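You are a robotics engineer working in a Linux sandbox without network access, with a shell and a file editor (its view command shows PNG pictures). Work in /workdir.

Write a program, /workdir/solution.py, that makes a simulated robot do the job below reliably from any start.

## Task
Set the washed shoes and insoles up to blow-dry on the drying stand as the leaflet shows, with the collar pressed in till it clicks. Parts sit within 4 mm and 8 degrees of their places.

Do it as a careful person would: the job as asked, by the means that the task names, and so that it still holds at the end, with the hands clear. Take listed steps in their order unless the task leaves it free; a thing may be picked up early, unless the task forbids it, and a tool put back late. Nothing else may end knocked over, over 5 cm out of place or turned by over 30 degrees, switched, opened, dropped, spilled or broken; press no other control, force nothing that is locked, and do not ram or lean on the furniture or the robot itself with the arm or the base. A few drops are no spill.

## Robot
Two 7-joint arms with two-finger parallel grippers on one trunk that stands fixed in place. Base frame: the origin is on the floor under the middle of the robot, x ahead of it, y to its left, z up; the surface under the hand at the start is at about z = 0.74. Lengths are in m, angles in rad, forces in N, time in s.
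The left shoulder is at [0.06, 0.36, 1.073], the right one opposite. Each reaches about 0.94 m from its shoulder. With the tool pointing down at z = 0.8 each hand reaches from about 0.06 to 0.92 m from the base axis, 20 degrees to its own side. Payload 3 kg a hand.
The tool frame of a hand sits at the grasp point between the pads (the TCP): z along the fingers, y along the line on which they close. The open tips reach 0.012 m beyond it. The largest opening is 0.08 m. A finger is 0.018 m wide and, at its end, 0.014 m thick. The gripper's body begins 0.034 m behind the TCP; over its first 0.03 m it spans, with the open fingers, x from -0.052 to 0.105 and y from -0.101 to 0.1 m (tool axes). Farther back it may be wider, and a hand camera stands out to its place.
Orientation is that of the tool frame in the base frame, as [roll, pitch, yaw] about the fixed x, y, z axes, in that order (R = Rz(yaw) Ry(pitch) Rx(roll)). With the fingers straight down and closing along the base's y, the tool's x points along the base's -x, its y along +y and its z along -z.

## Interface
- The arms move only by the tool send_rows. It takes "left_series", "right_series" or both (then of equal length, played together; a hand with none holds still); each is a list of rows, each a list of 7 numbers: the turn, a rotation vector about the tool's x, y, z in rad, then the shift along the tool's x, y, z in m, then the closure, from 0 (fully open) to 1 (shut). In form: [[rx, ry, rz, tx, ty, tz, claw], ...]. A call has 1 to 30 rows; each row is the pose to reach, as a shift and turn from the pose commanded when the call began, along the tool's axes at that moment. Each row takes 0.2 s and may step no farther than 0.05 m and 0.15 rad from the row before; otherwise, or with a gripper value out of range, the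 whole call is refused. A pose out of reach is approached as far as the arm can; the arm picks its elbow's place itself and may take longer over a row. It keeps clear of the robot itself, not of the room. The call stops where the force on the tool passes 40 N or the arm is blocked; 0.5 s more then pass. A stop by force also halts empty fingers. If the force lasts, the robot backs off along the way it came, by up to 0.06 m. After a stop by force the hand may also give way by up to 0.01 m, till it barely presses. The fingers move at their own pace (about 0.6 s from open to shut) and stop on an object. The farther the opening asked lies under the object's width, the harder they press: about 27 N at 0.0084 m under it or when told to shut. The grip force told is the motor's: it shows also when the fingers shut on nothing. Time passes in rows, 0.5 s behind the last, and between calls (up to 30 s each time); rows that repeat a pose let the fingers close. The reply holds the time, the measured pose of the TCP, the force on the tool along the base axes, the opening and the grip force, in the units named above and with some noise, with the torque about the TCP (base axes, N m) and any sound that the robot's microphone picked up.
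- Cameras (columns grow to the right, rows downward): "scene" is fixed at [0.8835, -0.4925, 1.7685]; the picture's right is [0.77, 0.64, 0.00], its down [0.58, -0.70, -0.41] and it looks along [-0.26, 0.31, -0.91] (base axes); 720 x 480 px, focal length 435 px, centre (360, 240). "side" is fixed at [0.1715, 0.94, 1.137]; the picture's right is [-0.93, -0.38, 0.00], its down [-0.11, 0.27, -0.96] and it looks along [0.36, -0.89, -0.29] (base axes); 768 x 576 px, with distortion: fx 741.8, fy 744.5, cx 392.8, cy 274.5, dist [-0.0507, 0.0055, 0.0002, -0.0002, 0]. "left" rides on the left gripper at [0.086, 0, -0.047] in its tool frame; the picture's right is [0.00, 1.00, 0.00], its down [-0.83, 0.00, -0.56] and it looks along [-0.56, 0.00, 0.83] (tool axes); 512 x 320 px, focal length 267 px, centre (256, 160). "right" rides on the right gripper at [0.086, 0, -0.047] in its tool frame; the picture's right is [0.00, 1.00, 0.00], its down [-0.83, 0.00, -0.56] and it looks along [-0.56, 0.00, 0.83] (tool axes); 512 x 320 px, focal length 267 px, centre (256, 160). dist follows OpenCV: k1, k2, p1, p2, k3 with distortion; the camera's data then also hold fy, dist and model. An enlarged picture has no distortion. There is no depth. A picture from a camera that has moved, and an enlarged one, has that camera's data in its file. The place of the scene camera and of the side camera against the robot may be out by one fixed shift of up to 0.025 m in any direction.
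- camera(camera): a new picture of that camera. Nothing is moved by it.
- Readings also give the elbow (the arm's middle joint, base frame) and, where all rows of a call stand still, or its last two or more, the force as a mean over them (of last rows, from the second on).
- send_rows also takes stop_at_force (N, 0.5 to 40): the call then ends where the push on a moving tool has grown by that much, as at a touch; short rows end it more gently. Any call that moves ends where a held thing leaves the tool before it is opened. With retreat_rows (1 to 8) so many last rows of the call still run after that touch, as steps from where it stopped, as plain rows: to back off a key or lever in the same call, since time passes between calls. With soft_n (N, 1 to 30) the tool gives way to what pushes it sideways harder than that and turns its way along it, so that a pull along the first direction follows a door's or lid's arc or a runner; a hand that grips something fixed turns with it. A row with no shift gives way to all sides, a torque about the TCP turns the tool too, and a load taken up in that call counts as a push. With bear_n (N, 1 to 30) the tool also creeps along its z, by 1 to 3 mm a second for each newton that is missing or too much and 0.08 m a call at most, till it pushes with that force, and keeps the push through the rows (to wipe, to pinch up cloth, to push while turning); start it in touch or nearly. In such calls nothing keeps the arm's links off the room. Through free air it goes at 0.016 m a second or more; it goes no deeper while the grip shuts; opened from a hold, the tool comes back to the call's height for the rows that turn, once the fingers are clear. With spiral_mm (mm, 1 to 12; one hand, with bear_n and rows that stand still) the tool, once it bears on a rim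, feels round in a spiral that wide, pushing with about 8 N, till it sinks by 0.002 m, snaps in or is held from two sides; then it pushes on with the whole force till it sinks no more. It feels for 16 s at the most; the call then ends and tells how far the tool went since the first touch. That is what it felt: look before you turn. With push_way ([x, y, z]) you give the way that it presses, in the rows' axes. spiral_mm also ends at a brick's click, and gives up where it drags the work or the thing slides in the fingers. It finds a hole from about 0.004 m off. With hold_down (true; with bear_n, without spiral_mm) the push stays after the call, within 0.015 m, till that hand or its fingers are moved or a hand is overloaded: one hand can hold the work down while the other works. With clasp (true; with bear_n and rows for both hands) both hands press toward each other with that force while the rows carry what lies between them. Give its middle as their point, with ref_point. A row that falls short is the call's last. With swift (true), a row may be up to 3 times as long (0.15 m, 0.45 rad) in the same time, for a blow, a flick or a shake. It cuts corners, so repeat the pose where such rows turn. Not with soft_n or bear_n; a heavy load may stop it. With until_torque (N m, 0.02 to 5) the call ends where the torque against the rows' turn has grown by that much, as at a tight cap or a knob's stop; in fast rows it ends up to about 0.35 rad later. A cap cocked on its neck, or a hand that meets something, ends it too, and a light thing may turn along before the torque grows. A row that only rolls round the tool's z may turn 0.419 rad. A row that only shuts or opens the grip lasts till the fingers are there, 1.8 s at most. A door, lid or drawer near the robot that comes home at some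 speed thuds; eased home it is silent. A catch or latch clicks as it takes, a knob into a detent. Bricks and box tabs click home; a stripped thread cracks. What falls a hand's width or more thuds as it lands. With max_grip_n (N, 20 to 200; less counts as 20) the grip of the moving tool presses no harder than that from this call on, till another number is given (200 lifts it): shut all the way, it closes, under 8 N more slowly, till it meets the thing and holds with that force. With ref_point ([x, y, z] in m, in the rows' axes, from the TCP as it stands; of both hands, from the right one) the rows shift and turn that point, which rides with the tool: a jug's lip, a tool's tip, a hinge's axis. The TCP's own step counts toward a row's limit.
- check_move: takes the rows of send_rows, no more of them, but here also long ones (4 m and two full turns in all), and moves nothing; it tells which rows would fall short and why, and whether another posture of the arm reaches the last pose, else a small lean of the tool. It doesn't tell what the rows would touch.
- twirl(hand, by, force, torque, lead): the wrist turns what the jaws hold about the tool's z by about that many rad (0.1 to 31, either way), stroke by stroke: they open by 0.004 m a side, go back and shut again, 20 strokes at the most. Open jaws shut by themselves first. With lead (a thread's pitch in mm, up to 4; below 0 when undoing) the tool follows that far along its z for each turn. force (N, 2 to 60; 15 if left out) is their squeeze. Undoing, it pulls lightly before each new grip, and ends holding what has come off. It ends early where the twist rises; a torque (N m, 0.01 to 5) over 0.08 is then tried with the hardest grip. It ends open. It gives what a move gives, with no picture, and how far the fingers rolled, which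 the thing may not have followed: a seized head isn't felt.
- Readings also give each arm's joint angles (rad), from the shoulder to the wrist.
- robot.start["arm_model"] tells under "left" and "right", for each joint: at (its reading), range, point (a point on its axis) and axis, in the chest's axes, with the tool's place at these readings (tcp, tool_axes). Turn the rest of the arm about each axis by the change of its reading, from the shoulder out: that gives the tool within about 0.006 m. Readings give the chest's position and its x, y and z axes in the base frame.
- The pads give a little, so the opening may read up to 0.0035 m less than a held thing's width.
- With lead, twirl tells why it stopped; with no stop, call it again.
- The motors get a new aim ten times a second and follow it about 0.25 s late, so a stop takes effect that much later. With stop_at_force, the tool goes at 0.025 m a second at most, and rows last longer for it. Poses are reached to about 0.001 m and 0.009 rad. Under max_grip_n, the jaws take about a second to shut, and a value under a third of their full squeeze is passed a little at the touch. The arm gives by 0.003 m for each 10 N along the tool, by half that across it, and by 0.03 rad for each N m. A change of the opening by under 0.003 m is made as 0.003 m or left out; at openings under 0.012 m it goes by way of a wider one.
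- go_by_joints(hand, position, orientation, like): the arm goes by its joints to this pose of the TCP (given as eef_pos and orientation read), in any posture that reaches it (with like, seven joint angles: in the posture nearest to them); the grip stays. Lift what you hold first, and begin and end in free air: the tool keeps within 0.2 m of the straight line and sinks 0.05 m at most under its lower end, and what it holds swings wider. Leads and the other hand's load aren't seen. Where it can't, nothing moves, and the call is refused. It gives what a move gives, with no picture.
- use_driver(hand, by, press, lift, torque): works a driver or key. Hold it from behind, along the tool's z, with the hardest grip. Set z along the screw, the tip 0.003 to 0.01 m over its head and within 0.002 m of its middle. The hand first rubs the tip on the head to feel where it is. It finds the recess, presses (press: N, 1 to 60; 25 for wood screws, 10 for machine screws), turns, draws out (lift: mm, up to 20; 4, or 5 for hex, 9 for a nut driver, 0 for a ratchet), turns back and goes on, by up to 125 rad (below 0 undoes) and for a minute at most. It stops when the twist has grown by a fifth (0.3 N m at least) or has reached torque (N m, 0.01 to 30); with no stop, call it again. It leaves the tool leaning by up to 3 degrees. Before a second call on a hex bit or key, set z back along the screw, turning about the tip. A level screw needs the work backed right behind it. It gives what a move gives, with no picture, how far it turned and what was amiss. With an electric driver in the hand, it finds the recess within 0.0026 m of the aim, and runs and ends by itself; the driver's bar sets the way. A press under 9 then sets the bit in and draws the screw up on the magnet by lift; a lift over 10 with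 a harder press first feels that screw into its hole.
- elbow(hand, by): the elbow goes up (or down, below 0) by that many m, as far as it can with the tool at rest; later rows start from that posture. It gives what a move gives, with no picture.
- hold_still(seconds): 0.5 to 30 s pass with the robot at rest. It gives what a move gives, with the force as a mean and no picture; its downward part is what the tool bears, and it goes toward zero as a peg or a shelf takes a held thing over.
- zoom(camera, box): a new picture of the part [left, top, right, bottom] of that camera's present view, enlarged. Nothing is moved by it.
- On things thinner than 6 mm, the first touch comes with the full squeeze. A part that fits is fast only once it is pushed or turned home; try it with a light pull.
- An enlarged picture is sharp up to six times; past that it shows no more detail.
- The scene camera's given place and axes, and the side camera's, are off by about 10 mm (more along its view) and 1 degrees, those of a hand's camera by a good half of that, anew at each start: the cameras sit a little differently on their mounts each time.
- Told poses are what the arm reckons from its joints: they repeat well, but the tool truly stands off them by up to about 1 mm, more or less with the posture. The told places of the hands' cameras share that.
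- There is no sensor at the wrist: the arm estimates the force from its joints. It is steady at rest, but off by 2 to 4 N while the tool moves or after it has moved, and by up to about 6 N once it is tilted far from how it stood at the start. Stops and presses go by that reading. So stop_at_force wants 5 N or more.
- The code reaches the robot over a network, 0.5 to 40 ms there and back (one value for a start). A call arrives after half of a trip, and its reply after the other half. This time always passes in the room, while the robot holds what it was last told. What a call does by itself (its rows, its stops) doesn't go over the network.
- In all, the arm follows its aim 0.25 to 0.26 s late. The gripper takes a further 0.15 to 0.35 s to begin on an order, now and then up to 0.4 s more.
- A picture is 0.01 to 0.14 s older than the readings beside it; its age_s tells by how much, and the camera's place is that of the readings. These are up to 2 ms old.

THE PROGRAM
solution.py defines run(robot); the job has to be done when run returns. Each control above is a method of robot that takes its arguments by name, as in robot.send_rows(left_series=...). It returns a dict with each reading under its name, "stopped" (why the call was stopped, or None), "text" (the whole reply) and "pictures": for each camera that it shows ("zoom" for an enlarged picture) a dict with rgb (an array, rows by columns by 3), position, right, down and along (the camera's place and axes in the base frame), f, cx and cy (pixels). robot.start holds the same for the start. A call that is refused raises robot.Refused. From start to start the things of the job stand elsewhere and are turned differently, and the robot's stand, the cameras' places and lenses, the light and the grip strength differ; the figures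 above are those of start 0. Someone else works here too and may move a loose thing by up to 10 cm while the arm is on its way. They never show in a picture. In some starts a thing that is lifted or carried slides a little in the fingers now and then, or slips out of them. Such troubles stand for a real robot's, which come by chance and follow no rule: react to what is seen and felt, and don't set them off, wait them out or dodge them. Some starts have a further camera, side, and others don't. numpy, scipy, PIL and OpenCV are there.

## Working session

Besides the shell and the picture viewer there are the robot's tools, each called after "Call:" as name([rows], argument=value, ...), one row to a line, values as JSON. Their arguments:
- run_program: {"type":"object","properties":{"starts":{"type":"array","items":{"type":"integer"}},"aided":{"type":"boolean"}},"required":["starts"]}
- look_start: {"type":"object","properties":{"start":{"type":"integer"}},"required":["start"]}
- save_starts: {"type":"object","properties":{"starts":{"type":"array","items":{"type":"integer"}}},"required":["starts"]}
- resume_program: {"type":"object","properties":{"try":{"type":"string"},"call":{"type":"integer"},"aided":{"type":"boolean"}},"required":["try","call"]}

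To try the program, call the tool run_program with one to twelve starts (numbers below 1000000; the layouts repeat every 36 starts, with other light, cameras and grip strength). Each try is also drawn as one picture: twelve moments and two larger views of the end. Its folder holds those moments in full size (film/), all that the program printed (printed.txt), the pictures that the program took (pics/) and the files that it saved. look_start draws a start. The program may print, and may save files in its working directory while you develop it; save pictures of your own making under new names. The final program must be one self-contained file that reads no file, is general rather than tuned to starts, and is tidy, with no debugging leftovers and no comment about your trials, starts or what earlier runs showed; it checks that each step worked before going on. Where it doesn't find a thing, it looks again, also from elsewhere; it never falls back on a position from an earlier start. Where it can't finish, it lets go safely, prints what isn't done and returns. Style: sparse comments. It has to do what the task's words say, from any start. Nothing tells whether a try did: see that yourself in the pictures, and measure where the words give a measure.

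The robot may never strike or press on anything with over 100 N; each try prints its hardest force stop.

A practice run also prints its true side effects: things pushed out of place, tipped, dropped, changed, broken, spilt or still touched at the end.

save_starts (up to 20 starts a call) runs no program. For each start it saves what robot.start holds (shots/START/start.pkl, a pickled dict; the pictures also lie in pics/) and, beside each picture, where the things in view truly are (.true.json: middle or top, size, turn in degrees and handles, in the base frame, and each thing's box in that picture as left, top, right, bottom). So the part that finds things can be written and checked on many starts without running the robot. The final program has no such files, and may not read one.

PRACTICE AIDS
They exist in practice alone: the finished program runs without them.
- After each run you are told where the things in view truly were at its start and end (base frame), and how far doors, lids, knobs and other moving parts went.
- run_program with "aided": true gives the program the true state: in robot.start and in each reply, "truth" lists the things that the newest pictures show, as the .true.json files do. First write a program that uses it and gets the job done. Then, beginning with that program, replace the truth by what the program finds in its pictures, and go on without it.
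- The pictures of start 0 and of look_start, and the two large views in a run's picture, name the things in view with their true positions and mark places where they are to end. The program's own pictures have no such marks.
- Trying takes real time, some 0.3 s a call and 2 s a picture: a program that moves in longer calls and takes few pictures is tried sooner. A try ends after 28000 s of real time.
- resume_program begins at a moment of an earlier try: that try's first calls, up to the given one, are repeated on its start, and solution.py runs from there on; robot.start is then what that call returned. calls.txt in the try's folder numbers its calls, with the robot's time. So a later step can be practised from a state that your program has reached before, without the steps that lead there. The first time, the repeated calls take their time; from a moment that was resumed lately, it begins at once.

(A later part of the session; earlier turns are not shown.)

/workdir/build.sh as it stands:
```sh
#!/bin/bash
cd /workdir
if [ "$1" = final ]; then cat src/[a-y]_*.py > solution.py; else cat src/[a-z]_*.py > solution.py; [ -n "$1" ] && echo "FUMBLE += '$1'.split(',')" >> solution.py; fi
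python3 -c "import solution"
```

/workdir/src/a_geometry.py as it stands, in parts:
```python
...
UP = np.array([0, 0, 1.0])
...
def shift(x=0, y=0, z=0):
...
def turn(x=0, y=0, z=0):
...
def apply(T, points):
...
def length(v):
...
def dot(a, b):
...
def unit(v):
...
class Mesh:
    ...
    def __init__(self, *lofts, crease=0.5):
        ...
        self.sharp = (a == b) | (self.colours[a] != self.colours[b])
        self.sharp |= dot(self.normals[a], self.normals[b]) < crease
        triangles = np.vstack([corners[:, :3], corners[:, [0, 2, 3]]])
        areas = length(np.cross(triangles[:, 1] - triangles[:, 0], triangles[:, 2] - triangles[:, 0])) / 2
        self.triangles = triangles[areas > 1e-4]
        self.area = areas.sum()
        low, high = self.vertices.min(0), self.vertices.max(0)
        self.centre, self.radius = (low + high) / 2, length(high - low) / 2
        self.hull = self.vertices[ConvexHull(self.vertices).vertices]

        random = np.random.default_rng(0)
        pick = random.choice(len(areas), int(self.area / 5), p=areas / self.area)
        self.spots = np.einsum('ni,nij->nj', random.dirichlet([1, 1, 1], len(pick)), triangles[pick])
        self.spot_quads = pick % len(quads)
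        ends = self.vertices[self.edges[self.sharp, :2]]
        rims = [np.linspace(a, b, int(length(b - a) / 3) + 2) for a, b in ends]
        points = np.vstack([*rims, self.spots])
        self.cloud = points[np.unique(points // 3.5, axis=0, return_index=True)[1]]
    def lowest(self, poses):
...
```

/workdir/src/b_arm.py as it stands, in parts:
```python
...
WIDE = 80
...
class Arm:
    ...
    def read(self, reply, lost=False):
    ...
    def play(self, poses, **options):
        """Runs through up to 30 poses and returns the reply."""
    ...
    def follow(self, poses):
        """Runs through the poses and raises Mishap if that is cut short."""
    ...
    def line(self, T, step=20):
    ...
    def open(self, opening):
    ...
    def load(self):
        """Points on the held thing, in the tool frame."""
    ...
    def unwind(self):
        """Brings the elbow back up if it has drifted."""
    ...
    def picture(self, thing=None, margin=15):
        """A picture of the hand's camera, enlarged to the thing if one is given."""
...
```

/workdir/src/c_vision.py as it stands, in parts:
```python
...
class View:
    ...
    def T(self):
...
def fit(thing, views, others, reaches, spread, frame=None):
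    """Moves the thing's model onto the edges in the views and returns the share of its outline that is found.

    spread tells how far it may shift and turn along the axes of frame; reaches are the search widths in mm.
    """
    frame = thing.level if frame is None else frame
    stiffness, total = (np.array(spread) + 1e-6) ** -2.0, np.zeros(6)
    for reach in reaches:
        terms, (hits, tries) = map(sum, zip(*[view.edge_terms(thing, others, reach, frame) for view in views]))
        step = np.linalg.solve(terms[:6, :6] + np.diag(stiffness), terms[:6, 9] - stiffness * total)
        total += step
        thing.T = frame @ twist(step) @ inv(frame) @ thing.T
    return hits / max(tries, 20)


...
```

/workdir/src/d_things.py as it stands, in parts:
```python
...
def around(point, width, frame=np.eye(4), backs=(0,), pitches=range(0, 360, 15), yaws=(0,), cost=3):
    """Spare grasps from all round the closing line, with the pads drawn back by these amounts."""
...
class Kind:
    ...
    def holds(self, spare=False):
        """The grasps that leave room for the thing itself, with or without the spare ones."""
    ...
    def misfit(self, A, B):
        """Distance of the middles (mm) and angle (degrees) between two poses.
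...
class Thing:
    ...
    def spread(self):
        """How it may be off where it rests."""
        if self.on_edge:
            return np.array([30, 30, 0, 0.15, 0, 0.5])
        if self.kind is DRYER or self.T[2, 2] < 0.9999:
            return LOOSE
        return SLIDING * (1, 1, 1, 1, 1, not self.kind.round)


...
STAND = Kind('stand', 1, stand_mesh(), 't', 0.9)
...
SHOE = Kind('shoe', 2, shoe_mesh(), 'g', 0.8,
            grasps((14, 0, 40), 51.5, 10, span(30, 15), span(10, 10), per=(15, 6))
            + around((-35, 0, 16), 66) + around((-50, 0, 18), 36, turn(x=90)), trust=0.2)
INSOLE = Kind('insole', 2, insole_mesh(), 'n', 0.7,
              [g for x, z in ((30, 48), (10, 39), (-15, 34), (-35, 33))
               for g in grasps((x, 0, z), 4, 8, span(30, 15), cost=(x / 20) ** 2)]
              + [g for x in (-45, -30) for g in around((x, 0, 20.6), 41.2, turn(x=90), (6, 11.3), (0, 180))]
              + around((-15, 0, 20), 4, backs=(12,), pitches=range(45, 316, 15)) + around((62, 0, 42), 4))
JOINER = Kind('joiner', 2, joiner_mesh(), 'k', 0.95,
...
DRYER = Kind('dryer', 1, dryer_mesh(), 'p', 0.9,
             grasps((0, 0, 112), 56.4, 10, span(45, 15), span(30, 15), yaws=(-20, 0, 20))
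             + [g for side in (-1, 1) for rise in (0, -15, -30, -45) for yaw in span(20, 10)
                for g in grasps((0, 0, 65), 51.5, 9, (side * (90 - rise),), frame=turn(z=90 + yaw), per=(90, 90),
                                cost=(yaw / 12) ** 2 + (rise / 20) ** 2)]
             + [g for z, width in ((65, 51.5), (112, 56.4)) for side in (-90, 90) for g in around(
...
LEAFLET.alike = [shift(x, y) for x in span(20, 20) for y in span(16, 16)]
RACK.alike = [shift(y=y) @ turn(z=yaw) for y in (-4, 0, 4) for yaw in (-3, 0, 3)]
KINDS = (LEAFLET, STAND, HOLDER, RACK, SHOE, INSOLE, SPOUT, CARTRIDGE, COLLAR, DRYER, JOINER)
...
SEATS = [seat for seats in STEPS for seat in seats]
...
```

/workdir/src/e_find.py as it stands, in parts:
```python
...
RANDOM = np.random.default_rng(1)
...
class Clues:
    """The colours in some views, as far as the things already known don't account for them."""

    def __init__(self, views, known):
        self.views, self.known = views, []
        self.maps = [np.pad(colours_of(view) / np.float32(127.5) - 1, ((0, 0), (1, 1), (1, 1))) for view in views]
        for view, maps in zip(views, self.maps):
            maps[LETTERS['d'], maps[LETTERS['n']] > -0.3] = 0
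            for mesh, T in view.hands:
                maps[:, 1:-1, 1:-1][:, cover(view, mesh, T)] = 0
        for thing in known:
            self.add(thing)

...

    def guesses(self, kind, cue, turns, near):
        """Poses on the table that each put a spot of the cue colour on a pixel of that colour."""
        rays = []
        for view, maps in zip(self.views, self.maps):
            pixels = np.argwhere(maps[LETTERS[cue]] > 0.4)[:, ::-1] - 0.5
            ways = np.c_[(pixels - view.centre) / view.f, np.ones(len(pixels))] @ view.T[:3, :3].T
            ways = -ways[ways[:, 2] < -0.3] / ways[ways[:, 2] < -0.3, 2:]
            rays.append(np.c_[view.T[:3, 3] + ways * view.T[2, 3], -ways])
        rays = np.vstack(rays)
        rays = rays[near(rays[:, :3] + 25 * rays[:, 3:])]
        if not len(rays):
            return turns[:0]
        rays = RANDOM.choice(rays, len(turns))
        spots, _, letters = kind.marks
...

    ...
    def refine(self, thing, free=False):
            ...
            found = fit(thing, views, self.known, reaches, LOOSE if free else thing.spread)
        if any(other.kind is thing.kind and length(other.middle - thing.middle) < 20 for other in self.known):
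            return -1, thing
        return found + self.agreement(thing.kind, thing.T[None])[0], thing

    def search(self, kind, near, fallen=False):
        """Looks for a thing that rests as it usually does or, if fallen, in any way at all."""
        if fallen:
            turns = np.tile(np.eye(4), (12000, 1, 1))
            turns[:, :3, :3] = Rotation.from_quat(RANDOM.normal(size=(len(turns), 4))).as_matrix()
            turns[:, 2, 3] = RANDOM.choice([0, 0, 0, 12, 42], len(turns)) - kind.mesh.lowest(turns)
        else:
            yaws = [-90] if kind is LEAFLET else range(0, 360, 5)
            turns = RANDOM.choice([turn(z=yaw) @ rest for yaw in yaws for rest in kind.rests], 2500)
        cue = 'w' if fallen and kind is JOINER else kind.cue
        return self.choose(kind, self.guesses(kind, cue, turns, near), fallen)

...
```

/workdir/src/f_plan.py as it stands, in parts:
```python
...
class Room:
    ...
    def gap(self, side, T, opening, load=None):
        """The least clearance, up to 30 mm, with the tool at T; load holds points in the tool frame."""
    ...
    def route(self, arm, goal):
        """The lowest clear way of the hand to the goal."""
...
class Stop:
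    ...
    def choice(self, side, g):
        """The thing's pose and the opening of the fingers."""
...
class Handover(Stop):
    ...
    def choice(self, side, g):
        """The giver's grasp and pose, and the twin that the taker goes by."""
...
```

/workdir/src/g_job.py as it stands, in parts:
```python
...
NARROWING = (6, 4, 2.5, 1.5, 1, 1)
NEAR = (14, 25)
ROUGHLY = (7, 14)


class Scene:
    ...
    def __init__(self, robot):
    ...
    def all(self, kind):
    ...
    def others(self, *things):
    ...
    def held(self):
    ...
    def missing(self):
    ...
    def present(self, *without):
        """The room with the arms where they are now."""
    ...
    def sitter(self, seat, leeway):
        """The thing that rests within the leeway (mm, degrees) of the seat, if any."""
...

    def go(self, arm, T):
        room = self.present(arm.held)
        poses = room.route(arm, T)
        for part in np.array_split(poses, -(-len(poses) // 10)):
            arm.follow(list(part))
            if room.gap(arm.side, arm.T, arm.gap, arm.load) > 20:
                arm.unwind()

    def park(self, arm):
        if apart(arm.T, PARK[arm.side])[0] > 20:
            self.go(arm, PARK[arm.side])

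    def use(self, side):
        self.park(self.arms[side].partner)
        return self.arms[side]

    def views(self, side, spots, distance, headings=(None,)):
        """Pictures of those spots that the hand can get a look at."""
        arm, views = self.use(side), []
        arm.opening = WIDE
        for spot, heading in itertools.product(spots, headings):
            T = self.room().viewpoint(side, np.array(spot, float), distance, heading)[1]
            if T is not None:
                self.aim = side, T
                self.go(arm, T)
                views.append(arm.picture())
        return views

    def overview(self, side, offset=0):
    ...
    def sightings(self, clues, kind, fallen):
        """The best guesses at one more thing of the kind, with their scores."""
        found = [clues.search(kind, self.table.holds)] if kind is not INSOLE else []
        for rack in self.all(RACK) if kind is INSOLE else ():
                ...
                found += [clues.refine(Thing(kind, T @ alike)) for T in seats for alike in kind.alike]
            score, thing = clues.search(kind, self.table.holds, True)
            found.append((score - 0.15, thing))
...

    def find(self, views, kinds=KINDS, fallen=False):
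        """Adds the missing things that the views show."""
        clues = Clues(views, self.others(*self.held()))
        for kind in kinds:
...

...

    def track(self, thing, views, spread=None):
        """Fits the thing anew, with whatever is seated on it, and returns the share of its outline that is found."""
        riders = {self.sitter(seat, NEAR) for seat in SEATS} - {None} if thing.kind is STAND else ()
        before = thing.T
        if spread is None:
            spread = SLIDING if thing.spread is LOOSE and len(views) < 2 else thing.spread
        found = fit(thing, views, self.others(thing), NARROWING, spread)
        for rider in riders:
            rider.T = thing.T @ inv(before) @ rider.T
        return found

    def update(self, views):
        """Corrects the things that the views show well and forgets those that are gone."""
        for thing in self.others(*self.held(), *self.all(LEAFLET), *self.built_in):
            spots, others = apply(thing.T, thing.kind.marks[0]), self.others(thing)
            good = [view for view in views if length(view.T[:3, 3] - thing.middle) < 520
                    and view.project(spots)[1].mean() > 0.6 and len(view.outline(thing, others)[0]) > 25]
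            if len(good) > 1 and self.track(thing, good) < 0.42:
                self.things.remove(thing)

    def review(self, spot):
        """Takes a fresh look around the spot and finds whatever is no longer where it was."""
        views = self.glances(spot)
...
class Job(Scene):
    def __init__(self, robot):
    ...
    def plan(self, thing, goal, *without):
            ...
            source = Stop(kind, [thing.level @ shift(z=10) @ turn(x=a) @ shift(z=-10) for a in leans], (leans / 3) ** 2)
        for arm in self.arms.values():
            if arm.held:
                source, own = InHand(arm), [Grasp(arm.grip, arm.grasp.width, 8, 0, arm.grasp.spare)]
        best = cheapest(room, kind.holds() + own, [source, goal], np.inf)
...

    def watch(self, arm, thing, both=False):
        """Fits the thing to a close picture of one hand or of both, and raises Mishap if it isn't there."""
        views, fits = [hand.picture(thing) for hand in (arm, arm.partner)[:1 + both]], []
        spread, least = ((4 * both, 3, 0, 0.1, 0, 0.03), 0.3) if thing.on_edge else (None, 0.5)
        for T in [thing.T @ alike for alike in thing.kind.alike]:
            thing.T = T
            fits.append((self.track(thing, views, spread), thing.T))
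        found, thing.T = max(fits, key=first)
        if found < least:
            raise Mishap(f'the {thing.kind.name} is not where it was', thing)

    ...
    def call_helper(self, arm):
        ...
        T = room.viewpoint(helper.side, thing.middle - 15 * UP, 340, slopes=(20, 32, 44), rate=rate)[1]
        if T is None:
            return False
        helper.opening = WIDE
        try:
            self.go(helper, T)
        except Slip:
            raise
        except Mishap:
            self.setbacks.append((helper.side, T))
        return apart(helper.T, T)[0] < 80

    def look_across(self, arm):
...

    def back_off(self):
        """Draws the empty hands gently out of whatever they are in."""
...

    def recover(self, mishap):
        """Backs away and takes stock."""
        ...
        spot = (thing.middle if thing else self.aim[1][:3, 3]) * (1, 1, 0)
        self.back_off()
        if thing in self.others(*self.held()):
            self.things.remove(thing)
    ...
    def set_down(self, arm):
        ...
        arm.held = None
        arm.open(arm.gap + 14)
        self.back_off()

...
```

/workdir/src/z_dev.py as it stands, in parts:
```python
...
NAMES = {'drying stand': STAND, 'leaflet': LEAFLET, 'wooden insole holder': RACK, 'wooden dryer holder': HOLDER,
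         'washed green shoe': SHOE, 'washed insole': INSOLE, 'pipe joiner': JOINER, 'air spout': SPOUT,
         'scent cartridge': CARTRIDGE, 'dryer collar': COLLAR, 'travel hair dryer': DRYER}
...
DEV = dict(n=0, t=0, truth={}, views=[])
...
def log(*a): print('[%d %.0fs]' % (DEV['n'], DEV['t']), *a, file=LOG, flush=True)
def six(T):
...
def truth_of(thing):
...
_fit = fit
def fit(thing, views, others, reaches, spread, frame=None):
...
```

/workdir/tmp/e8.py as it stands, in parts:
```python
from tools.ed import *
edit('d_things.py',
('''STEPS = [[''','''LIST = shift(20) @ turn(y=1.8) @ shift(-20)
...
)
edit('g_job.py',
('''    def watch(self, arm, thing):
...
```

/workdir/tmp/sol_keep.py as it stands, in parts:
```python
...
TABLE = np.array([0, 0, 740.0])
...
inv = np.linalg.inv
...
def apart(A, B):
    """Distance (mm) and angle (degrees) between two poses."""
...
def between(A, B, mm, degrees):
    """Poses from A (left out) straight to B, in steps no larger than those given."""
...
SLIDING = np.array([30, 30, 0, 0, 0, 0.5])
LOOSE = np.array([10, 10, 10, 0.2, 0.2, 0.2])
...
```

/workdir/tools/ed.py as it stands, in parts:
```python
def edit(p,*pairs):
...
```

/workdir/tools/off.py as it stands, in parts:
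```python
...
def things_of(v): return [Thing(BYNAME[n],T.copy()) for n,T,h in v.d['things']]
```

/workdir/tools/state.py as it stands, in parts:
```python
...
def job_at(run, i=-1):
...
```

View /workdir/tmp/a.png

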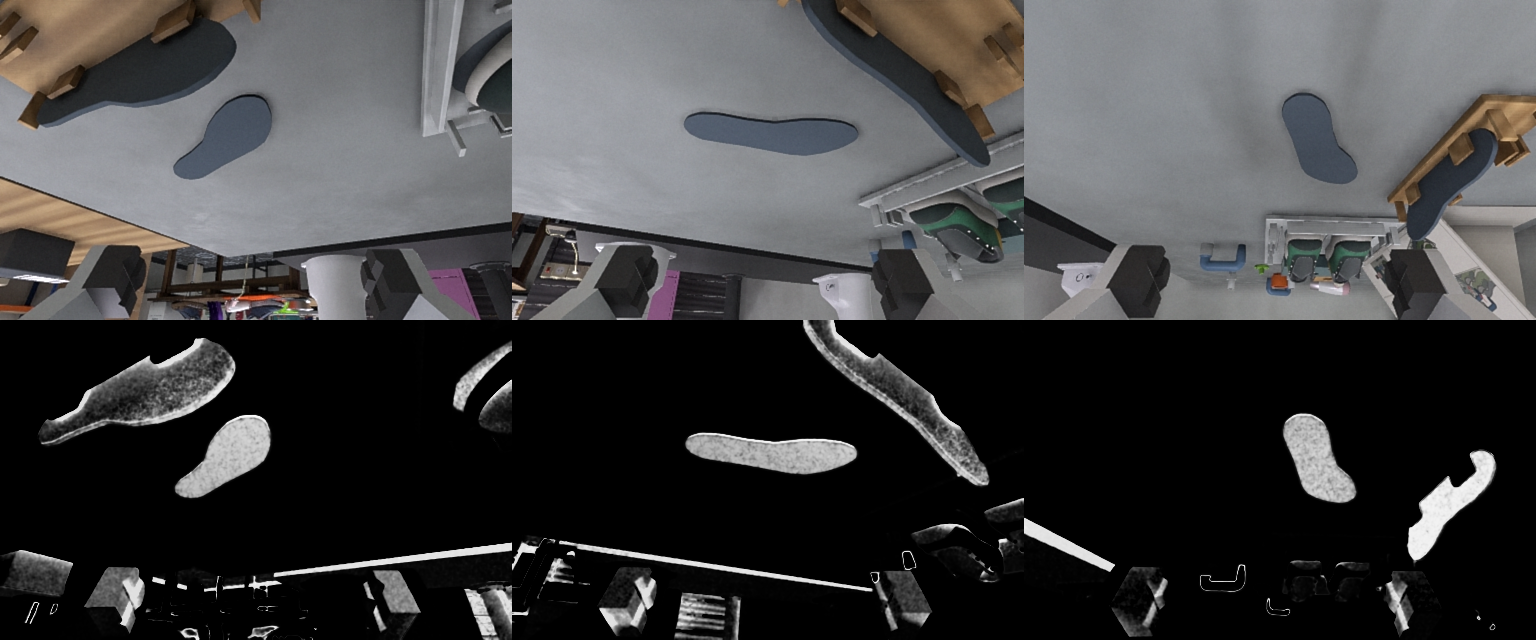

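```bash
cd /workdir; cat > tmp/e.py <<'E'
from tools.ed import *
edit('d_things.py',
("""backs=(12,), pitches=range(45, 316, 15)) + around((62, 0, 42), 4))""",
 """backs=(12,), pitches=range(45, 316, 15)) + around((62, 0, 42), 4),
              rests=(shift(z=1.95) @ turn(x=90), shift(z=1.95) @ turn(x=-90)))"""),
("""        if self.kind is DRYER or self.T[2, 2] < 0.9999:
""","""        if self.kind is DRYER or max(dot(self.T[2, :3], rest[2, :3]) for rest in self.kind.rests) < 0.9999:
"""))
edit('c_vision.py',
("""    frame = thing.level if frame is None else frame
""","""    lying = frame is None and thing.mesh.lowest(thing.T) < 3
    frame = thing.level if frame is None else frame
"""),
("""        step = np.linalg.solve(terms[:6, :6]""","""        if lying:
            foot = min(apply(thing.T, thing.mesh.hull), key=lambda point: point[2])
            row = np.r_[UP, np.cross(foot - frame[:3, 3], UP) @ frame[:3, :3], 0, 0, 0, -foot[2]]
            terms += 25 * np.outer(row[:9], row)
        step = np.linalg.solve(terms[:6, :6]"""))
edit('a_geometry.py',
("""        self.hull = self.vertices[ConvexHull(self.vertices).vertices]
""","""        hull = ConvexHull(self.vertices)
        self.hull, self.sides = self.vertices[hull.vertices], hull.equations[:, :3]
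        a, b, c = self.vertices[hull.simplices.T]
        self.side_shares = length(np.cross(b - a, c - a)) / length(np.cross(b - a, c - a)).sum()
"""))
edit('e_find.py',
("""    def __init__(self, views, known):
        self.views, self.known = views, []
""","""    def __init__(self, views, known, table):
        self.views, self.known, self.table = views, [], table
"""),
("def guesses(self, kind, cue, turns, near):","def guesses(self, kind, cue, turns):"),
("""        rays = rays[near(rays[:, :3] + 25 * rays[:, 3:])]
""","""        rays = rays[self.table.holds(rays[:, :3] + 25 * rays[:, 3:]) & (rays[:, 0] > self.table.front + 10)]
"""),
("""        if any(other.kind is thing.kind and length(other.middle - thing.middle) < 20 for other in self.known):
            return -1, thing
""","""        if any(other.kind is thing.kind and length(other.middle - thing.middle) < 20 for other in self.known):
            return -1, thing
        if not self.table.holds(thing.middle, 10):
            return -1, thing
"""),
("def search(self, kind, near, fallen=False):","def search(self, kind, fallen=False):"),
("""            turns = np.tile(np.eye(4), (12000, 1, 1))
            turns[:, :3, :3] = Rotation.from_quat(RANDOM.normal(size=(len(turns), 4))).as_matrix()
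""","""            turns = np.tile(np.eye(4), (12000, 1, 1))
            downs = RANDOM.choice(kind.mesh.sides, len(turns), p=kind.mesh.side_shares)
            downs = unit(downs + RANDOM.choice([0, 0.1, 0.6], (len(turns), 1)) * RANDOM.normal(size=downs.shape))
            across = unit(np.cross(downs, RANDOM.normal(size=downs.shape)))
            turns[:, :3, :3] = np.stack([across, np.cross(across, downs), -downs], 1)
"""),
("self.guesses(kind, cue, turns, near)","self.guesses(kind, cue, turns)"))
edit('g_job.py',
("""[clues.search(kind, self.table.holds)] if kind is not INSOLE else []""","""[clues.search(kind)] if fallen or kind is not INSOLE else []"""),
("clues.search(kind, self.table.holds, True)","clues.search(kind, True)"),
("Clues(views, self.others(*self.held()))","Clues(views, self.others(*self.held()), self.table)"))
E
./py tmp/e.py; ./build.sh; cat > tmp/ff2.py <<'E'
# offline replay of searches after fumbles/slips: run, first call, last call, kind
from tools.state import *
import sys,re,time
def cases(run):
    L=open(f'/workdir/runs/{run}/log.txt').read().split('\n'); out=[]
    for i,l in enumerate(L):
        m=re.match(r'\[(\d+) .*MISHAP (?:FUMBLED (\w+)|the (\w+) slipped)',l)
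        if m:
            f=[x for x in L[i:] if ' find ' in x]
            if f: out.append((int(m[1]),int(f[0].split()[0][1:]),m[2] or m[3]))
    return out
for run in sys.argv[2:]:
    for a,b,name in cases(run):
        if sys.argv[1] not in ('all',name): continue
        arms,V=load(run,lambda d:a<d['n']<=b)
        if not V: continue
        job=job_at(run,V[-1].d['i']); job.built_in={}
        for v in V: v.arm.white=v.d['white']
        kind=BYNAME[name]
        if kind not in job.missing(): print(run,a,name,'not missing'); continue
        t0=time.time(); clues=Clues(V,job.things,job.table); R=job.sightings(clues,kind,True)
        DEV['now']=[t for v in V for t in v.d['truth'] or []]
        print(run,a,name,len(V),'%.1fs'%(time.time()-t0),[round(r[0],2) for r in R],end=' ')
        s,t=max(R,key=first); print(six(t.T),'low %.1f'%t.mesh.lowest(t.T),truth_of(t))
E
./py tmp/ff2.py all 027_start1 026_start1 026_start3 026_start8 026_start11 025_start3 023_start0 023_start3 023_start2 023_start4
```

```text
027_start1 73 shoe 3 1.3s [np.float64(1.31), np.float64(0.39), np.float64(0.41), np.float64(1.17)] [625.  242.8  -0.   -0.    0.  -54.2] low -0.0 truth-est [-0.   0.9  0.5] tilt 0/0
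027_start1 173 insole 3 1.1s [np.float64(1.21), np.float64(-0.18), np.float64(0.12), np.float64(0.53), np.float64(1.07)] [614.6 309.5   1.9 -90.   -0.  -75.7] low -0.0 truth-est [-0.8 -0.  -0.6] tilt 90/90
026_start1 47 shoe 3 1.0s [np.float64(1.13), np.float64(0.36), np.float64(0.38), np.float64(0.65)] [606.7 319.3   0.    0.    0.  -63. ] low -0.0 truth-est [-1.   0.6  0.5] tilt 0/0
026_start3 45 shoe 3 0.9s [np.float64(1.3), np.float64(0.33), np.float64(0.52), np.float64(1.14)] [367.2 324.9   0.    0.   -0.  -50.8] low -0.0 truth-est [0.  0.7 0.5] tilt 0/0
026_start3 129 insole 3 0.9s [np.float64(1.31), np.float64(0.21), np.float64(0.12), np.float64(0.34), np.float64(1.16)] [448.3 372.8   1.9  90.    0.  -74.9] low -0.0 truth-est [0.8 0.1 0.3] tilt 90/90
026_start8 47 shoe 3 1.3s [np.float64(0.78), np.float64(0.3), np.float64(0.4), np.float64(1.01)] [588.6 321.2  12.    0.  -11.4 -85.4] low -0.6 truth-est [ 0.4 -0.1 -0.1] tilt 13/11
026_start8 133 insole 3 1.2s [np.float64(1.29), np.float64(-0.23), np.float64(0.33), np.float64(0.24), np.float64(1.15)] [690.7 353.7   2.   90.    0.  -79.5] low -0.0 truth-est [ 0.2  0.1 -0. ] tilt 90/90
026_start8 434 joiner 3 1.1s [np.float64(0.58), np.float64(0.4), np.float64(0.16), np.float64(1.44)] [ 490.3 -139.4   15.4  -91.     0.9   91.9] low 0.2 truth-est [ 0.5 -0.2  0.3] tilt 90/91
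026_start8 535 spout 3 1.0s [np.float64(0.58), np.float64(0.23), np.float64(0.56), np.float64(1.27)] [ 523.5 -169.5   13.5   91.6   -1.9  -28.3] low -0.0 truth-est [0.2 0.3 0.3] tilt 92/92
026_start8 655 cartridge 3 1.4s [np.float64(1.59), np.float64(0.35), np.float64(0.6), np.float64(0.45), np.float64(0.0), np.float64(0.32), np.float64(0.69), np.float64(1.45)] [ 549.6 -187.1    0.     0.     0.  -156.2] low -0.0 truth-est [ 0.   1.  -0.3] tilt 0/0
026_start11 49 shoe 3 1.2s [np.float64(1.26), np.float64(0.16), np.float64(0.47), np.float64(1.14)] [ 528.   357.3    0.     0.     0.  -126.5] low -0.0 truth-est [-1.6  0.4  0.5] tilt 0/0
026_start11 132 insole 3 1.0s [np.float64(1.11), np.float64(0.27), np.float64(0.57), np.float64(0.4), np.float64(0.98)] [ 669.8  349.6    1.9  -90.     0.  -101.4] low -0.0 truth-est [-0.5 -0.1  0.4] tilt 90/90Traceback (most recent call last):
  File "/workdir/tmp/ff2.py", line 13, in <module>
    for a,b,name in cases(run):
                    ~~~~~^^^^^
  File "/workdir/tmp/ff2.py", line 5, in cases
    L=open(f'/workdir/runs/{run}/log.txt').read().split('\n'); out=[]
      ~~~~^^^^^^^^^^^^^^^^^^^^^^^^^^^^^^^^
FileNotFoundError: [Errno 2] No such file or directory: '/workdir/runs/025_start3/log.txt'
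```

```bash
cd /workdir; grep -nE "shoe" runs/026_start3/log.txt | cut -c1-175 | sed -n 3,60p
```

```text
21:[32 72s] plan shoe 12.0 1 Stop
22:[32 72s] TAKE left shoe grasp [14.  0. 40.  0.  0.  0.] opening 71.5 tool [464.3 338.4  40.    0.    0.  -42.4]
23:[34 79s]  fit shoe 1 q 0.98 [454.9 346.1  -0.    0.    0.  -42.1] moved 2.1 0.3
24:[36 80s]  fit shoe 1 q 0.97 [455.  346.5  -0.    0.    0.  -41.9] moved 0.4 0.2
26:[43 89s]  grip shoe q 0.98 delta [ 0.9  0.4  1.1 -0.   0.9 -0.3]
29:[45 93s] MISHAP the shoe slipped out of the fingers
30:[49 104s] TRUTH off washed green shoe 258.3 [368. 325.  34.] -52.0 0
32:[53 111s] find shoe 1.3 [367.1 324.9   0.    0.   -0.  -50.8]
33:[59 125s] find shoe 1.28 [367.6 325.5   0.    0.    0.  -51.2]
34:[59 125s] plan shoe 13.2 1 Stop
35:[59 125s] TAKE left shoe grasp [14.  0. 40.  0. 15.  0.] opening 71.5 tool [376.4 314.6  40.    0.   15.  -51.2]
36:[61 132s]  fit shoe 1 q 0.93 [368.4 325.1   0.    0.    0.  -51.6] moved 1.0 0.4
37:[63 133s]  fit shoe 1 q 0.99 [368.9 325.    0.    0.    0.  -51.6] moved 0.5 0.0
39:[70 141s]  grip shoe q 0.97 delta [ 0.1  0.   0.7 -0.1  0.6 -0.3]
44:[78 151s] TRUTH off washed green shoe 12.1 [670. 115.  46.] -89.0 0
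57:[88 160s]  fit shoe 1 q 0.76 [669.4 115.2  12.    0.   -0.  -88.9] moved 1.9 0.2
59:[88 160s] plan shoe 15.9 1 Stop
60:[88 160s] TAKE left shoe grasp [14.  0. 40. 10.  0.  0.] opening 71.5 tool [625.9 339.1  40.   10.    0.  -85.7]
61:[90 163s]  fit shoe 1 q 0.96 [625.  352.8   0.   -0.    0.  -85. ] moved 0.3 0.7
62:[92 164s]  fit shoe 1 q 0.96 [624.8 352.4   0.   -0.    0.  -85. ] moved 0.5 0.0
64:[97 170s]  grip shoe q 0.98 delta [-1.4  0.1  0.4 -0.5  1.7  0.3]
78:[114 187s]  fit shoe 1 q 0.91 [584.9 114.2  12.    0.   -0.  -88.5] moved 1.6 0.2
137:[194 322s] END shoe [1.6 0.2]
138:[194 322s] END shoe [2.  0.2]
148:[194 322s] TRUE shoe [0.8 1.  0.5] 0.0 0
149:[194 322s] TRUE shoe [ 6.3 -2.1  0.5] 1.0 0
```

```bash
cd /workdir; sed -n '39,88p;137,160p' runs/026_start3/log.txt | cut -c1-175; grep -E "stand" runs/026_start3/log.txt | sed -n '12,30p' | cut -c1-150
```

```text
[70 141s]  grip shoe q 0.97 delta [ 0.1  0.   0.7 -0.1  0.6 -0.3]
[70 141s] PUT [670.7 115.7  12.    0.   -0.  -88.7] tool [671.1 101.8  51.7   0.   15.  -88.7] F [ 1.7 -0.1  1.1]
[73 147s] base shown 239
[73 147s]  fit stand 1 q 0.95 [628.6  54.6  -0.    0.   -0.  -88.6] moved 0.5 0.1
[74 147s] regrip 0.99 1.0 [ 0.   0.1 -0.1 -0.3 -0.1 -0.2]
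[78 151s] TRUTH off washed green shoe 12.1 [670. 115.  46.] -89.0 0
[78 151s] base shown 200
[78 151s]  fit stand 1 q 0.89 [628.4  54.7  -0.    0.   -0.  -88.6] moved 0.2 0.0
[79 151s] regrip 0.67 0.96 [ 2.1  0.5 10.8 -0.5 12.  -0. ]
[79 151s] ADOPT
[83 156s]   rows {'stop_at_force': 7} F [ 1.1  1.2 -0.7] gap 0.0509 STOP stopped in row 2 (left hand): FORCE []
[83 156s] touch: left 4.3
[84 156s] regrip 0.79 0.93 [-5.  -0.5  0.7  0.6 -1.  -0.3]
[84 156s] ADOPT
[84 156s] put: left 3.3
[85 158s]   open left 62.9 -> gap 63.0 F [ 1.6  1.  -0.9] q [-0.18  0.89  0.69  1.67 -0.75  0.9  -0.7 ]
[87 160s] base shown 634
[87 160s]  fit stand 1 q 0.87 [628.6  55.   -0.    0.   -0.  -88.7] moved 0.3 0.1
[88 160s]  fit shoe 1 q 0.76 [669.4 115.2  12.    0.   -0.  -88.9] moved 1.9 0.2
[88 160s] placed [ 0.7 -1.8  0.  -0.   0.  -0.2] [2.  0.2] truth-est [ 5.7 -0.6  0.5] tilt 0/0
[88 160s] plan shoe 15.9 1 Stop
[88 160s] TAKE left shoe grasp [14.  0. 40. 10.  0.  0.] opening 71.5 tool [625.9 339.1  40.   10.    0.  -85.7]
[90 163s]  fit shoe 1 q 0.96 [625.  352.8   0.   -0.    0.  -85. ] moved 0.3 0.7
[92 164s]  fit shoe 1 q 0.96 [624.8 352.4   0.   -0.    0.  -85. ] moved 0.5 0.0
[96 170s]   open left 0 -> gap 53.8 F [ 1.3 -0.5 -0.7] q [-0.57  0.65  0.52  2.17 -0.97  0.35 -0.74]
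[97 170s]  grip shoe q 0.98 delta [-1.4  0.1  0.4 -0.5  1.7  0.3]
[97 170s] PUT [583.3 113.9  12.    0.   -0.  -88.7] tool [583.6 100.   51.9  10.   -0.  -88.7] F [ 1.3 -0.5 -0.7]
[100 175s] base shown 99
[100 175s]  fit stand 1 q 0.94 [628.9  54.8  -0.    0.   -0.  -88.7] moved 0.3 0.0
[101 175s] regrip 0.91 0.98 [-0.4  0.7 -0.4 -0.2  0.3 -0.5]
[105 179s] base shown 114
[105 179s]  fit stand 1 q 0.86 [629.   54.8  -0.    0.   -0.  -88.7] moved 0.2 0.0
[106 179s] regrip 0.97 0.88 [-1.3  0.1 -0.6 -0.   0.4  0.1]
[110 183s]   rows {'stop_at_force': 7} F [ 1.3 -0.3 -0.9] gap 0.0538 STOP stopped in row 2 (left hand): FORCE []
[110 183s] touch: left -0.4
[110 183s] put: left -0.4
[111 185s]   open left 58.5 -> gap 58.9 F [ 1.9 -0.3 -0.6] q [-0.17  0.67  0.59  2.09 -1.01  0.5  -0.35]
[113 187s] base shown 421
[113 187s]  fit stand 1 q 0.89 [628.7  55.1  -0.    0.   -0.  -88.7] moved 0.4 0.0
[114 187s]  fit shoe 1 q 0.91 [584.9 114.2  12.    0.   -0.  -88.5] moved 1.6 0.2
[114 187s] placed [-0.   1.6 -0.   0.   0.   0.2] [1.6 0.2] truth-est [ 0.7 -0.9  0.5] tilt 0/0
[114 187s] plan insole 15.4 1 Stop
[114 187s] TAKE left insole grasp [-15.   0.  34.   0.   0.   0.] opening 20 tool [758.6 380.9  44.    0.    0.  -89.4]
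[116 193s]  fit insole 1 q 0.96 [758.6 365.9  10.    3.3  -0.  -90. ] moved 0.1 1.3
[118 194s]  fit insole 1 q 0.97 [758.7 365.9  10.    3.5  -0.  -90. ] moved 0.0 0.2
[124 202s]   open left 0 -> gap 3.5 F [ 0.3 -0.9  0. ] q [-0.53  0.99  0.62  1.52 -0.69  0.86 -1.24]
[125 202s]  grip insole q 1.00 delta [ 0. -0. -0. -0.  0. -0.]
[125 202s] PUT [729.2 117.8  12.   -3.   -0.  -88.7] tool [730.6 132.8  45.2  -3.   -0.  -88.7] F [ 0.3 -0.9  0. ]
[128 210s]   open left 80 -> gap 79.7 F [0.2 0.4 0.2] q [-1.    0.69  0.85  2.14 -0.25  1.35 -1.48]
[129 211s] MISHAP FUMBLED insole
[194 322s] END shoe [1.6 0.2]
[194 322s] END shoe [2.  0.2]
[194 322s] END insole None
[194 322s] END insole [1.4 6.2]
[194 322s] END joiner None
[194 322s] END joiner None
[194 322s] END spout None
[194 322s] END spout None
[194 322s] END cartridge None
[194 322s] END collar None
[194 322s] END dryer None
[194 322s] TRUE shoe [0.8 1.  0.5] 0.0 0
[194 322s] TRUE shoe [ 6.3 -2.1  0.5] 1.0 0
[194 322s] TRUE insole [ -2.8 205.5   0.8] 0.0 5
[194 322s] TRUE insole [-2.8  0.7  0.8] 0.0 5
[194 322s] TRUE joiner [202.1 -12.7 -18. ] 0 0
[194 322s] TRUE joiner [ 202.1 -100.7  -18. ] 0 0
[194 322s] TRUE spout [ 212.3 -202.3  -56.5] 92.0 0
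[194 322s] TRUE spout [293.1 -14.6 -56.5] -178.0 0
[194 322s] TRUE cartridge [ 183.3 -269.5  -18.2] 53.0 0
[194 322s] TRUE collar [-164.5 -200.5  -34. ] 0 0
[194 322s] TRUE dryer [157.8 128.2 -38.7] -28.0 2
[194 322s] TRUE sho 1.4/0/0 sho 6.6/1/0 ins 205.5/0/5 ins 2.9/0/5 joi 203.2/0/0 joi 226.5/0/0 spo 298.6/92/0 spo 298.9/-178/0 car 326.5/53/0 col 261.5/0/0 dry 206.9/-28/2
```

```bash
cd /workdir; cat > tmp/t.py <<'E'
from tools.state import *
import re,glob
res={}
for run in [r.split('/')[-1] for r in sorted(glob.glob('/workdir/runs/02[0-7]*'))]:
    try: L=open(f'/workdir/runs/{run}/log.txt').read().split('\n')
    except: continue
    ns=[int(l.split()[0][1:]) for i,l in enumerate(L) if ' placed ' in l and 'fit shoe' in L[i-1]]
    if not ns: continue
    arms,V=load(run,lambda d:d['n'] in ns)
    for v in V:
        things=things_of(v); sh=min([t for t in things if t.kind is SHOE],key=lambda t:length(t.middle-v.tool[:3,3]))
        others=[t for t in things if t is not sh]; DEV['now']=v.d['truth']
        tr=[t for t in v.d['truth'] if NAMES[t['name']] is SHOE]; 
        if not tr: continue
        t=min(tr,key=lambda t:length(np.array(t['centre'])*1e3-TABLE-sh.middle)); c=np.array(t['centre'])*1e3-TABLE
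        T0=sh.T.copy(); line=[]
        for off in ((0,0),(5,0),(-5,0),(9,0),(-9,0),(0,5),(0,-5)):
            for name,al in (('one',[(0,0)]),('x',[(0,0),(6,0),(-6,0)]),('xy',[(0,0),(6,0),(-6,0),(0,5),(0,-5)])):
                F=[]
                for a in al:
                    sh.T=T0@shift(*off)@shift(*a); F.append((S._fit(sh,[v],others,NARROWING,SLIDING),sh.T))
                q,sh.T=max(F,key=first); e=(c-sh.middle)@sh.T[:3,:3]; res.setdefault((off,name),[]).append(length(e[:2]))
                if off==(0,0) and name!='xy': line.append('%s q%.2f %s'%(name,q,e[:2].round(1)))
        print(run,v.d['n'],*line)
for k,e in res.items(): print(k,'mean %.1f max %.1f n>2.5: %d'%(np.mean(e),max(e),sum(np.array(e)>2.5)))
E
./py tmp/t.py
```

```text
020_start0 60 one q0.92 [ 0.4 -0. ] x q0.92 [ 0.4 -0. ]
020_start0 91 one q0.92 [-0.2 -0.4] x q0.92 [-0.2 -0.4]
020_start1 61 one q0.98 [-1.1 -0.2] x q0.98 [-1.1 -0.2]
020_start1 90 one q0.90 [ 0.2 -0.1] x q0.90 [ 0.2 -0.1]
020_start2 61 one q0.90 [ 0.1 -1.3] x q0.93 [ 0.4 -1.2]
020_start2 126 one q0.91 [-0.   0.5] x q0.93 [0.1 0.5]
020_start4 61 one q0.93 [0.4 0.5] x q0.93 [0.4 0.5]
020_start4 91 one q0.92 [-0.3  0.3] x q0.92 [-0.3  0.3]
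020_start4 115 one q0.74 [-0.   1.3] x q0.79 [6.1 1. ]
020_start4 216 one q0.94 [-0.4  0.4] x q0.94 [-0.4  0.4]
021_start0 60 one q0.94 [0.2 0.2] x q0.94 [0.2 0.2]
021_start0 107 one q0.95 [-0.1 -0.2] x q0.95 [-0.1 -0.2]
021_start1 61 one q0.99 [-0.8  0.5] x q0.99 [-0.8  0.5]
021_start1 100 one q0.68 [-1.3  1.8] x q0.68 [-1.3  1.8]
021_start1 126 one q0.95 [-0.1  0.6] x q0.95 [-0.1  0.6]
021_start2 60 one q0.91 [ 0.1 -0.6] x q0.91 [ 0.1 -0.6]
021_start2 90 one q0.91 [-0.3  0.3] x q0.91 [-0.3  0.3]
021_start4 61 one q0.95 [-0.9  0.3] x q0.95 [-0.9  0.3]
021_start4 91 one q0.87 [-1.2 -0.1] x q0.91 [-0.3 -0. ]
021_start4 115 one q0.79 [0.2 0.3] x q0.79 [0.2 0.3]
021_start4 515 one q0.84 [ 0.3 -0. ] x q0.84 [ 0.3 -0. ]
023_start0 61 one q0.93 [0.4 0.4] x q0.93 [0.4 0.4]
023_start0 90 one q0.94 [-1.3 -0.3] x q0.94 [-1.3 -0.3]
023_start2 60 one q0.94 [ 0.8 -1.6] x q0.95 [ 0.4 -1.6]
023_start2 87 one q0.98 [ 1.5 -0.4] x q0.98 [ 1.5 -0.4]
023_start3 60 one q0.99 [ 0.2 -0.1] x q0.99 [ 0.2 -0.1]
023_start3 88 one q0.98 [ 0.8 -0.4] x q0.98 [ 0.7 -0.4]
023_start4 60 one q1.00 [0.2 0. ] x q1.00 [0.2 0. ]
023_start4 90 one q0.95 [-0.6  0.5] x q0.95 [-0.6  0.5]
026_start11 89 one q0.98 [0.3 0. ] x q1.00 [0.5 0. ]
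026_start11 117 one q0.94 [ 0.1 -0.3] x q0.94 [ 0.1 -0.3]
026_start3 88 one q0.76 [ 5.7 -0.6] x q0.87 [ 0.8 -0.3]
026_start3 114 one q0.91 [ 0.7 -0.9] x q0.91 [ 0.7 -0.9]
026_start8 89 one q0.85 [0.3 0.4] x q0.85 [0.3 0.4]
026_start8 118 one q0.75 [ 0.5 -0.5] x q0.75 [ 0.5 -0.5]
026_start8 240 one q0.86 [-0.1  0.5] x q0.86 [-0.1  0.5]
027_start1 122 one q0.97 [-0.7 -0.4] x q0.97 [-0.8 -0.4]
027_start1 156 one q0.93 [-0.7  0.1] x q0.93 [-0.7  0.1]
((0, 0), 'one') mean 0.9 max 5.8 n>2.5: 1
((0, 0), 'x') mean 0.8 max 6.1 n>2.5: 1
((0, 0), 'xy') mean 0.7 max 1.6 n>2.5: 0
((5, 0), 'one') mean 1.8 max 5.4 n>2.5: 9
((5, 0), 'x') mean 0.8 max 1.9 n>2.5: 0
((5, 0), 'xy') mean 0.7 max 1.8 n>2.5: 0
((-5, 0), 'one') mean 2.5 max 8.0 n>2.5: 13
((-5, 0), 'x') mean 1.5 max 8.7 n>2.5: 4
((-5, 0), 'xy') mean 1.2 max 8.2 n>2.5: 3
((9, 0), 'one') mean 3.7 max 9.0 n>2.5: 19
((9, 0), 'x') mean 1.3 max 18.6 n>2.5: 2
((9, 0), 'xy') mean 1.4 max 18.6 n>2.5: 2
((-9, 0), 'one') mean 6.9 max 11.5 n>2.5: 34
((-9, 0), 'x') mean 1.5 max 12.1 n>2.5: 4
((-9, 0), 'xy') mean 1.2 max 8.8 n>2.5: 3
((0, 5), 'one') mean 5.2 max 14.0 n>2.5: 29
((0, 5), 'x') mean 6.2 max 12.6 n>2.5: 28
((0, 5), 'xy') mean 0.9 max 5.8 n>2.5: 1
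((0, -5), 'one') mean 5.5 max 8.5 n>2.5: 37
((0, -5), 'x') mean 6.3 max 11.5 n>2.5: 36
((0, -5), 'xy') mean 0.7 max 2.2 n>2.5: 0
```

```bash
cd /workdir; cat > tmp/e.py <<'E'
from tools.ed import *
cut('g_job.py',"    def track(self","    def update(self",'''    def track(self, thing, views, spread=None):
        """Fits the thing anew, with whatever is seated on it, and returns the share of its outline that is found."""
        riders = {self.sitter(seat, NEAR) for seat in SEATS} - {None} if thing.kind is STAND else ()
        before, level = thing.T, thing.level
        if spread is None:
            spread = SLIDING if thing.spread is LOOSE and len(views) < 2 else thing.spread

        def attempt(start, handicap=0):
            thing.T = start
            return fit(thing, views, self.others(thing), NARROWING, spread) - handicap, thing.T

        best = max((attempt(before @ alike) for alike in thing.kind.alike[:6 if thing.kind.candidates else 1]), key=first)
        start = best[1]
        for nudge in NUDGES * np.sign(spread[:2]):
            if best[0] < 0.88 and nudge.any():
                best = max(best, attempt(level @ shift(*nudge) @ inv(level) @ start, 0.05), key=first)
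        found, thing.T = best
        for rider in riders:
            rider.T = thing.T @ inv(before) @ rider.T
        return found

''')
edit('g_job.py',
("""ROUGHLY = (7, 14)
""","""ROUGHLY = (7, 14)
NUDGES = np.array([(0, 5), (0, -5), (5, 0), (-5, 0), (7, 7), (7, -7), (-7, 7), (-7, -7)])
"""),
("""        views, fits = [hand.picture(thing) for hand in (arm, arm.partner)[:1 + both]], []
""","""        views = [hand.picture(thing) for hand in (arm, arm.partner)[:1 + both]]
"""),
("""        for T in [thing.T @ alike for alike in thing.kind.alike]:
            thing.T = T
            fits.append((self.track(thing, views, spread), thing.T))
        found, thing.T = max(fits, key=first)
        if found < least:
""","""        if self.track(thing, views, spread) < least:
"""),
("thing.kind.alike[:6 if thing.kind.candidates else 1]","thing.kind.alike"))
edit('d_things.py',
("""RACK.alike = [shift(y=y) @ turn(z=yaw) for y in (-4, 0, 4) for yaw in (-3, 0, 3)]""","""RACK.alike = [shift(y=y) @ turn(z=yaw) for y in (-4, 0, 4) for yaw in (-3, 0, 3)]"""))
E
./py tmp/e.py; ./build.sh; cat > tmp/t.py <<'E'
from tools.state import *
import re,glob,time,sys
S.fit=S._fit
res={}; rng=np.random.default_rng(0); t0=time.time()
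for run in [r.split('/')[-1] for r in sorted(glob.glob('/workdir/runs/023*')+glob.glob('/workdir/runs/026*8'))]:
    L=open(f'/workdir/runs/{run}/log.txt').read().split('\n'); C={}
    for l in L:
        m=re.match(r'\[(\d+) \d+s\]  fit (.+) 1 q (\S+) \[(.*)\] moved',l)
        if m and m[2] not in('insole','insole rack','dryer holder') and float(m[3])>=C.get(int(m[1]),(0,0))[1]: C[int(m[1])]=(m[2],float(m[3]),np.array(m[4].split(),float))
    arms,V=load(run,lambda d:d['n'] in C); job=job_at(run)
    for v in V:
        name,q,sx=C[v.d['n']]
        if q<0.5 or name=='drying stand' : continue
        if name=='stand' and rng.random()<0.5: continue
        job.things=[t for t,(_,_,h) in zip(things_of(v),v.d['things'])]
        th=min(job.all(BYNAME[name]),key=lambda t:length(t.T[:3,3]-sx[:3])); T0=shift(*sx[:3])@turn(*sx[3:]); keep=[t.T for t in job.things]
        for d in (0,5,9):
            a=rng.uniform(0,7)
            for t,T in zip(job.things,keep): t.T=T
            th.T=shift(d*np.cos(a),d*np.sin(a))@T0
            q2=job.track(th,[v],(2,2,0,0,0,0.006) if name=='stand' else None); e=th.kind.misfit(th.T,T0)[0]
            res.setdefault((name,d),[]).append((e,q2))
            if d==0 and e>1.5: print(run,v.d['n'],name,'q',q,'->',round(q2,2),'moved',round(e,1))
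for k,e in sorted(res.items()): e=np.array(e); print(k,len(e),'median %.1f'%np.median(e[:,0]),'n>2: %d'%sum(e[:,0]>2),'their q',e[e[:,0]>2,1].round(2))
print(time.time()-t0)
E
./py tmp/t.py
```

```text
023_start0 388 dryer q 0.57 -> 0.62 moved 1.7
023_start0 411 dryer q 0.67 -> 0.66 moved 2.1
('cartridge', 0) 14 median 0.0 n>2: 0 their q []
('cartridge', 5) 14 median 0.0 n>2: 0 their q []
('cartridge', 9) 14 median 4.3 n>2: 11 their q [0.38 0.42 0.3  0.4  0.35 0.5  0.31 0.28 0.34 0.32 0.45]
('collar', 0) 12 median 0.0 n>2: 0 their q []
('collar', 5) 12 median 0.0 n>2: 0 their q []
('collar', 9) 12 median 0.0 n>2: 0 their q []
('dryer', 0) 20 median 0.1 n>2: 1 their q [0.66]
('dryer', 5) 20 median 0.4 n>2: 2 their q [0.57 0.62]
('dryer', 9) 20 median 0.5 n>2: 2 their q [0.62 0.61]
('joiner', 0) 34 median 0.0 n>2: 0 their q []
('joiner', 5) 34 median 0.0 n>2: 0 their q []
('joiner', 9) 34 median 0.0 n>2: 1 their q [0.49]
('shoe', 0) 35 median 0.0 n>2: 0 their q []
('shoe', 5) 35 median 0.1 n>2: 0 their q []
('shoe', 9) 35 median 0.1 n>2: 0 their q []
('spout', 0) 32 median 0.0 n>2: 0 their q []
('spout', 5) 32 median 0.0 n>2: 1 their q [0.75]
('spout', 9) 32 median 0.1 n>2: 2 their q [0.71 0.7 ]
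('stand', 0) 84 median 0.0 n>2: 0 their q []
('stand', 5) 84 median 0.1 n>2: 0 their q []
('stand', 9) 84 median 0.2 n>2: 19 their q [0.69 0.51 0.59 0.72 0.72 0.73 0.63 0.65 0.54 0.74 0.45 0.69 0.77 0.57 0.62 0.6  0.4  0.46 0.55]
85.45773792266846
```

```bash
cd /workdir; cat > tmp/e.py <<'E'
from tools.ed import *
cut('g_job.py',"    def go(self","    def park(self",'''    def go(self, arm, T):
        """Takes the hand to T in short stretches, between which the elbow is set right where there is room."""
        room = self.present(arm.held)
        poses = room.route(arm, T)
        for part in [[], *np.array_split(poses, 1 + len(poses) // 11)]:
            arm.follow(list(part))
            if room.gap(arm.side, arm.T, arm.gap, arm.load) > 20:
                arm.unwind()

    def go_look(self, arm, T):
        """Takes an empty hand as far towards a viewpoint as it gets."""
        arm.opening = WIDE
        try:
            self.go(arm, T)
        except Slip:
            raise
        except Mishap as mishap:
            log('LOOK', mishap)
            self.setbacks.append((arm.side, T))
            self.back_off(arm)

    def back_off(self, arm):
        """Draws an empty hand gently out of whatever it is in."""
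        if not arm.held and self.present().gap(arm.side, arm.T, WIDE) < 12:
            back = arm.T @ shift(z=-50)
            arm.play(between(arm.T, back if back[2, 3] > arm.T[2, 3] else shift(z=20) @ back, 12, 6), stop_at_force=15)

''')
cut('g_job.py',"    def back_off(self):","    def recover(self","")
edit('g_job.py',
("""        arm.opening = WIDE
        for spot, heading""","""        for spot, heading"""),
("""                self.aim = side, T
                self.go(arm, T)
""","""                self.go_look(arm, T)
"""),
("""        if T is None:
            return False
        helper.opening = WIDE
        try:
            self.go(helper, T)
        except Slip:
            raise
        except Mishap:
            self.setbacks.append((helper.side, T))
        return apart(helper.T, T)[0] < 80
""","""        if T is not None:
            self.go_look(helper, T)
        return T is not None and apart(helper.T, T)[0] < 80
"""),
("""        self.back_off()
        if thing in""","""        for arm in self.arms.values():
            self.back_off(arm)
        if thing in"""),
("""        arm.open(arm.gap + 14)
        self.back_off()""","""        arm.open(arm.gap + 14)
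        self.back_off(arm)"""))
E
./py tmp/e.py; ./build.sh insole,joiner,spout,cartridge,collar,dryer
```

```text
(no output)
```

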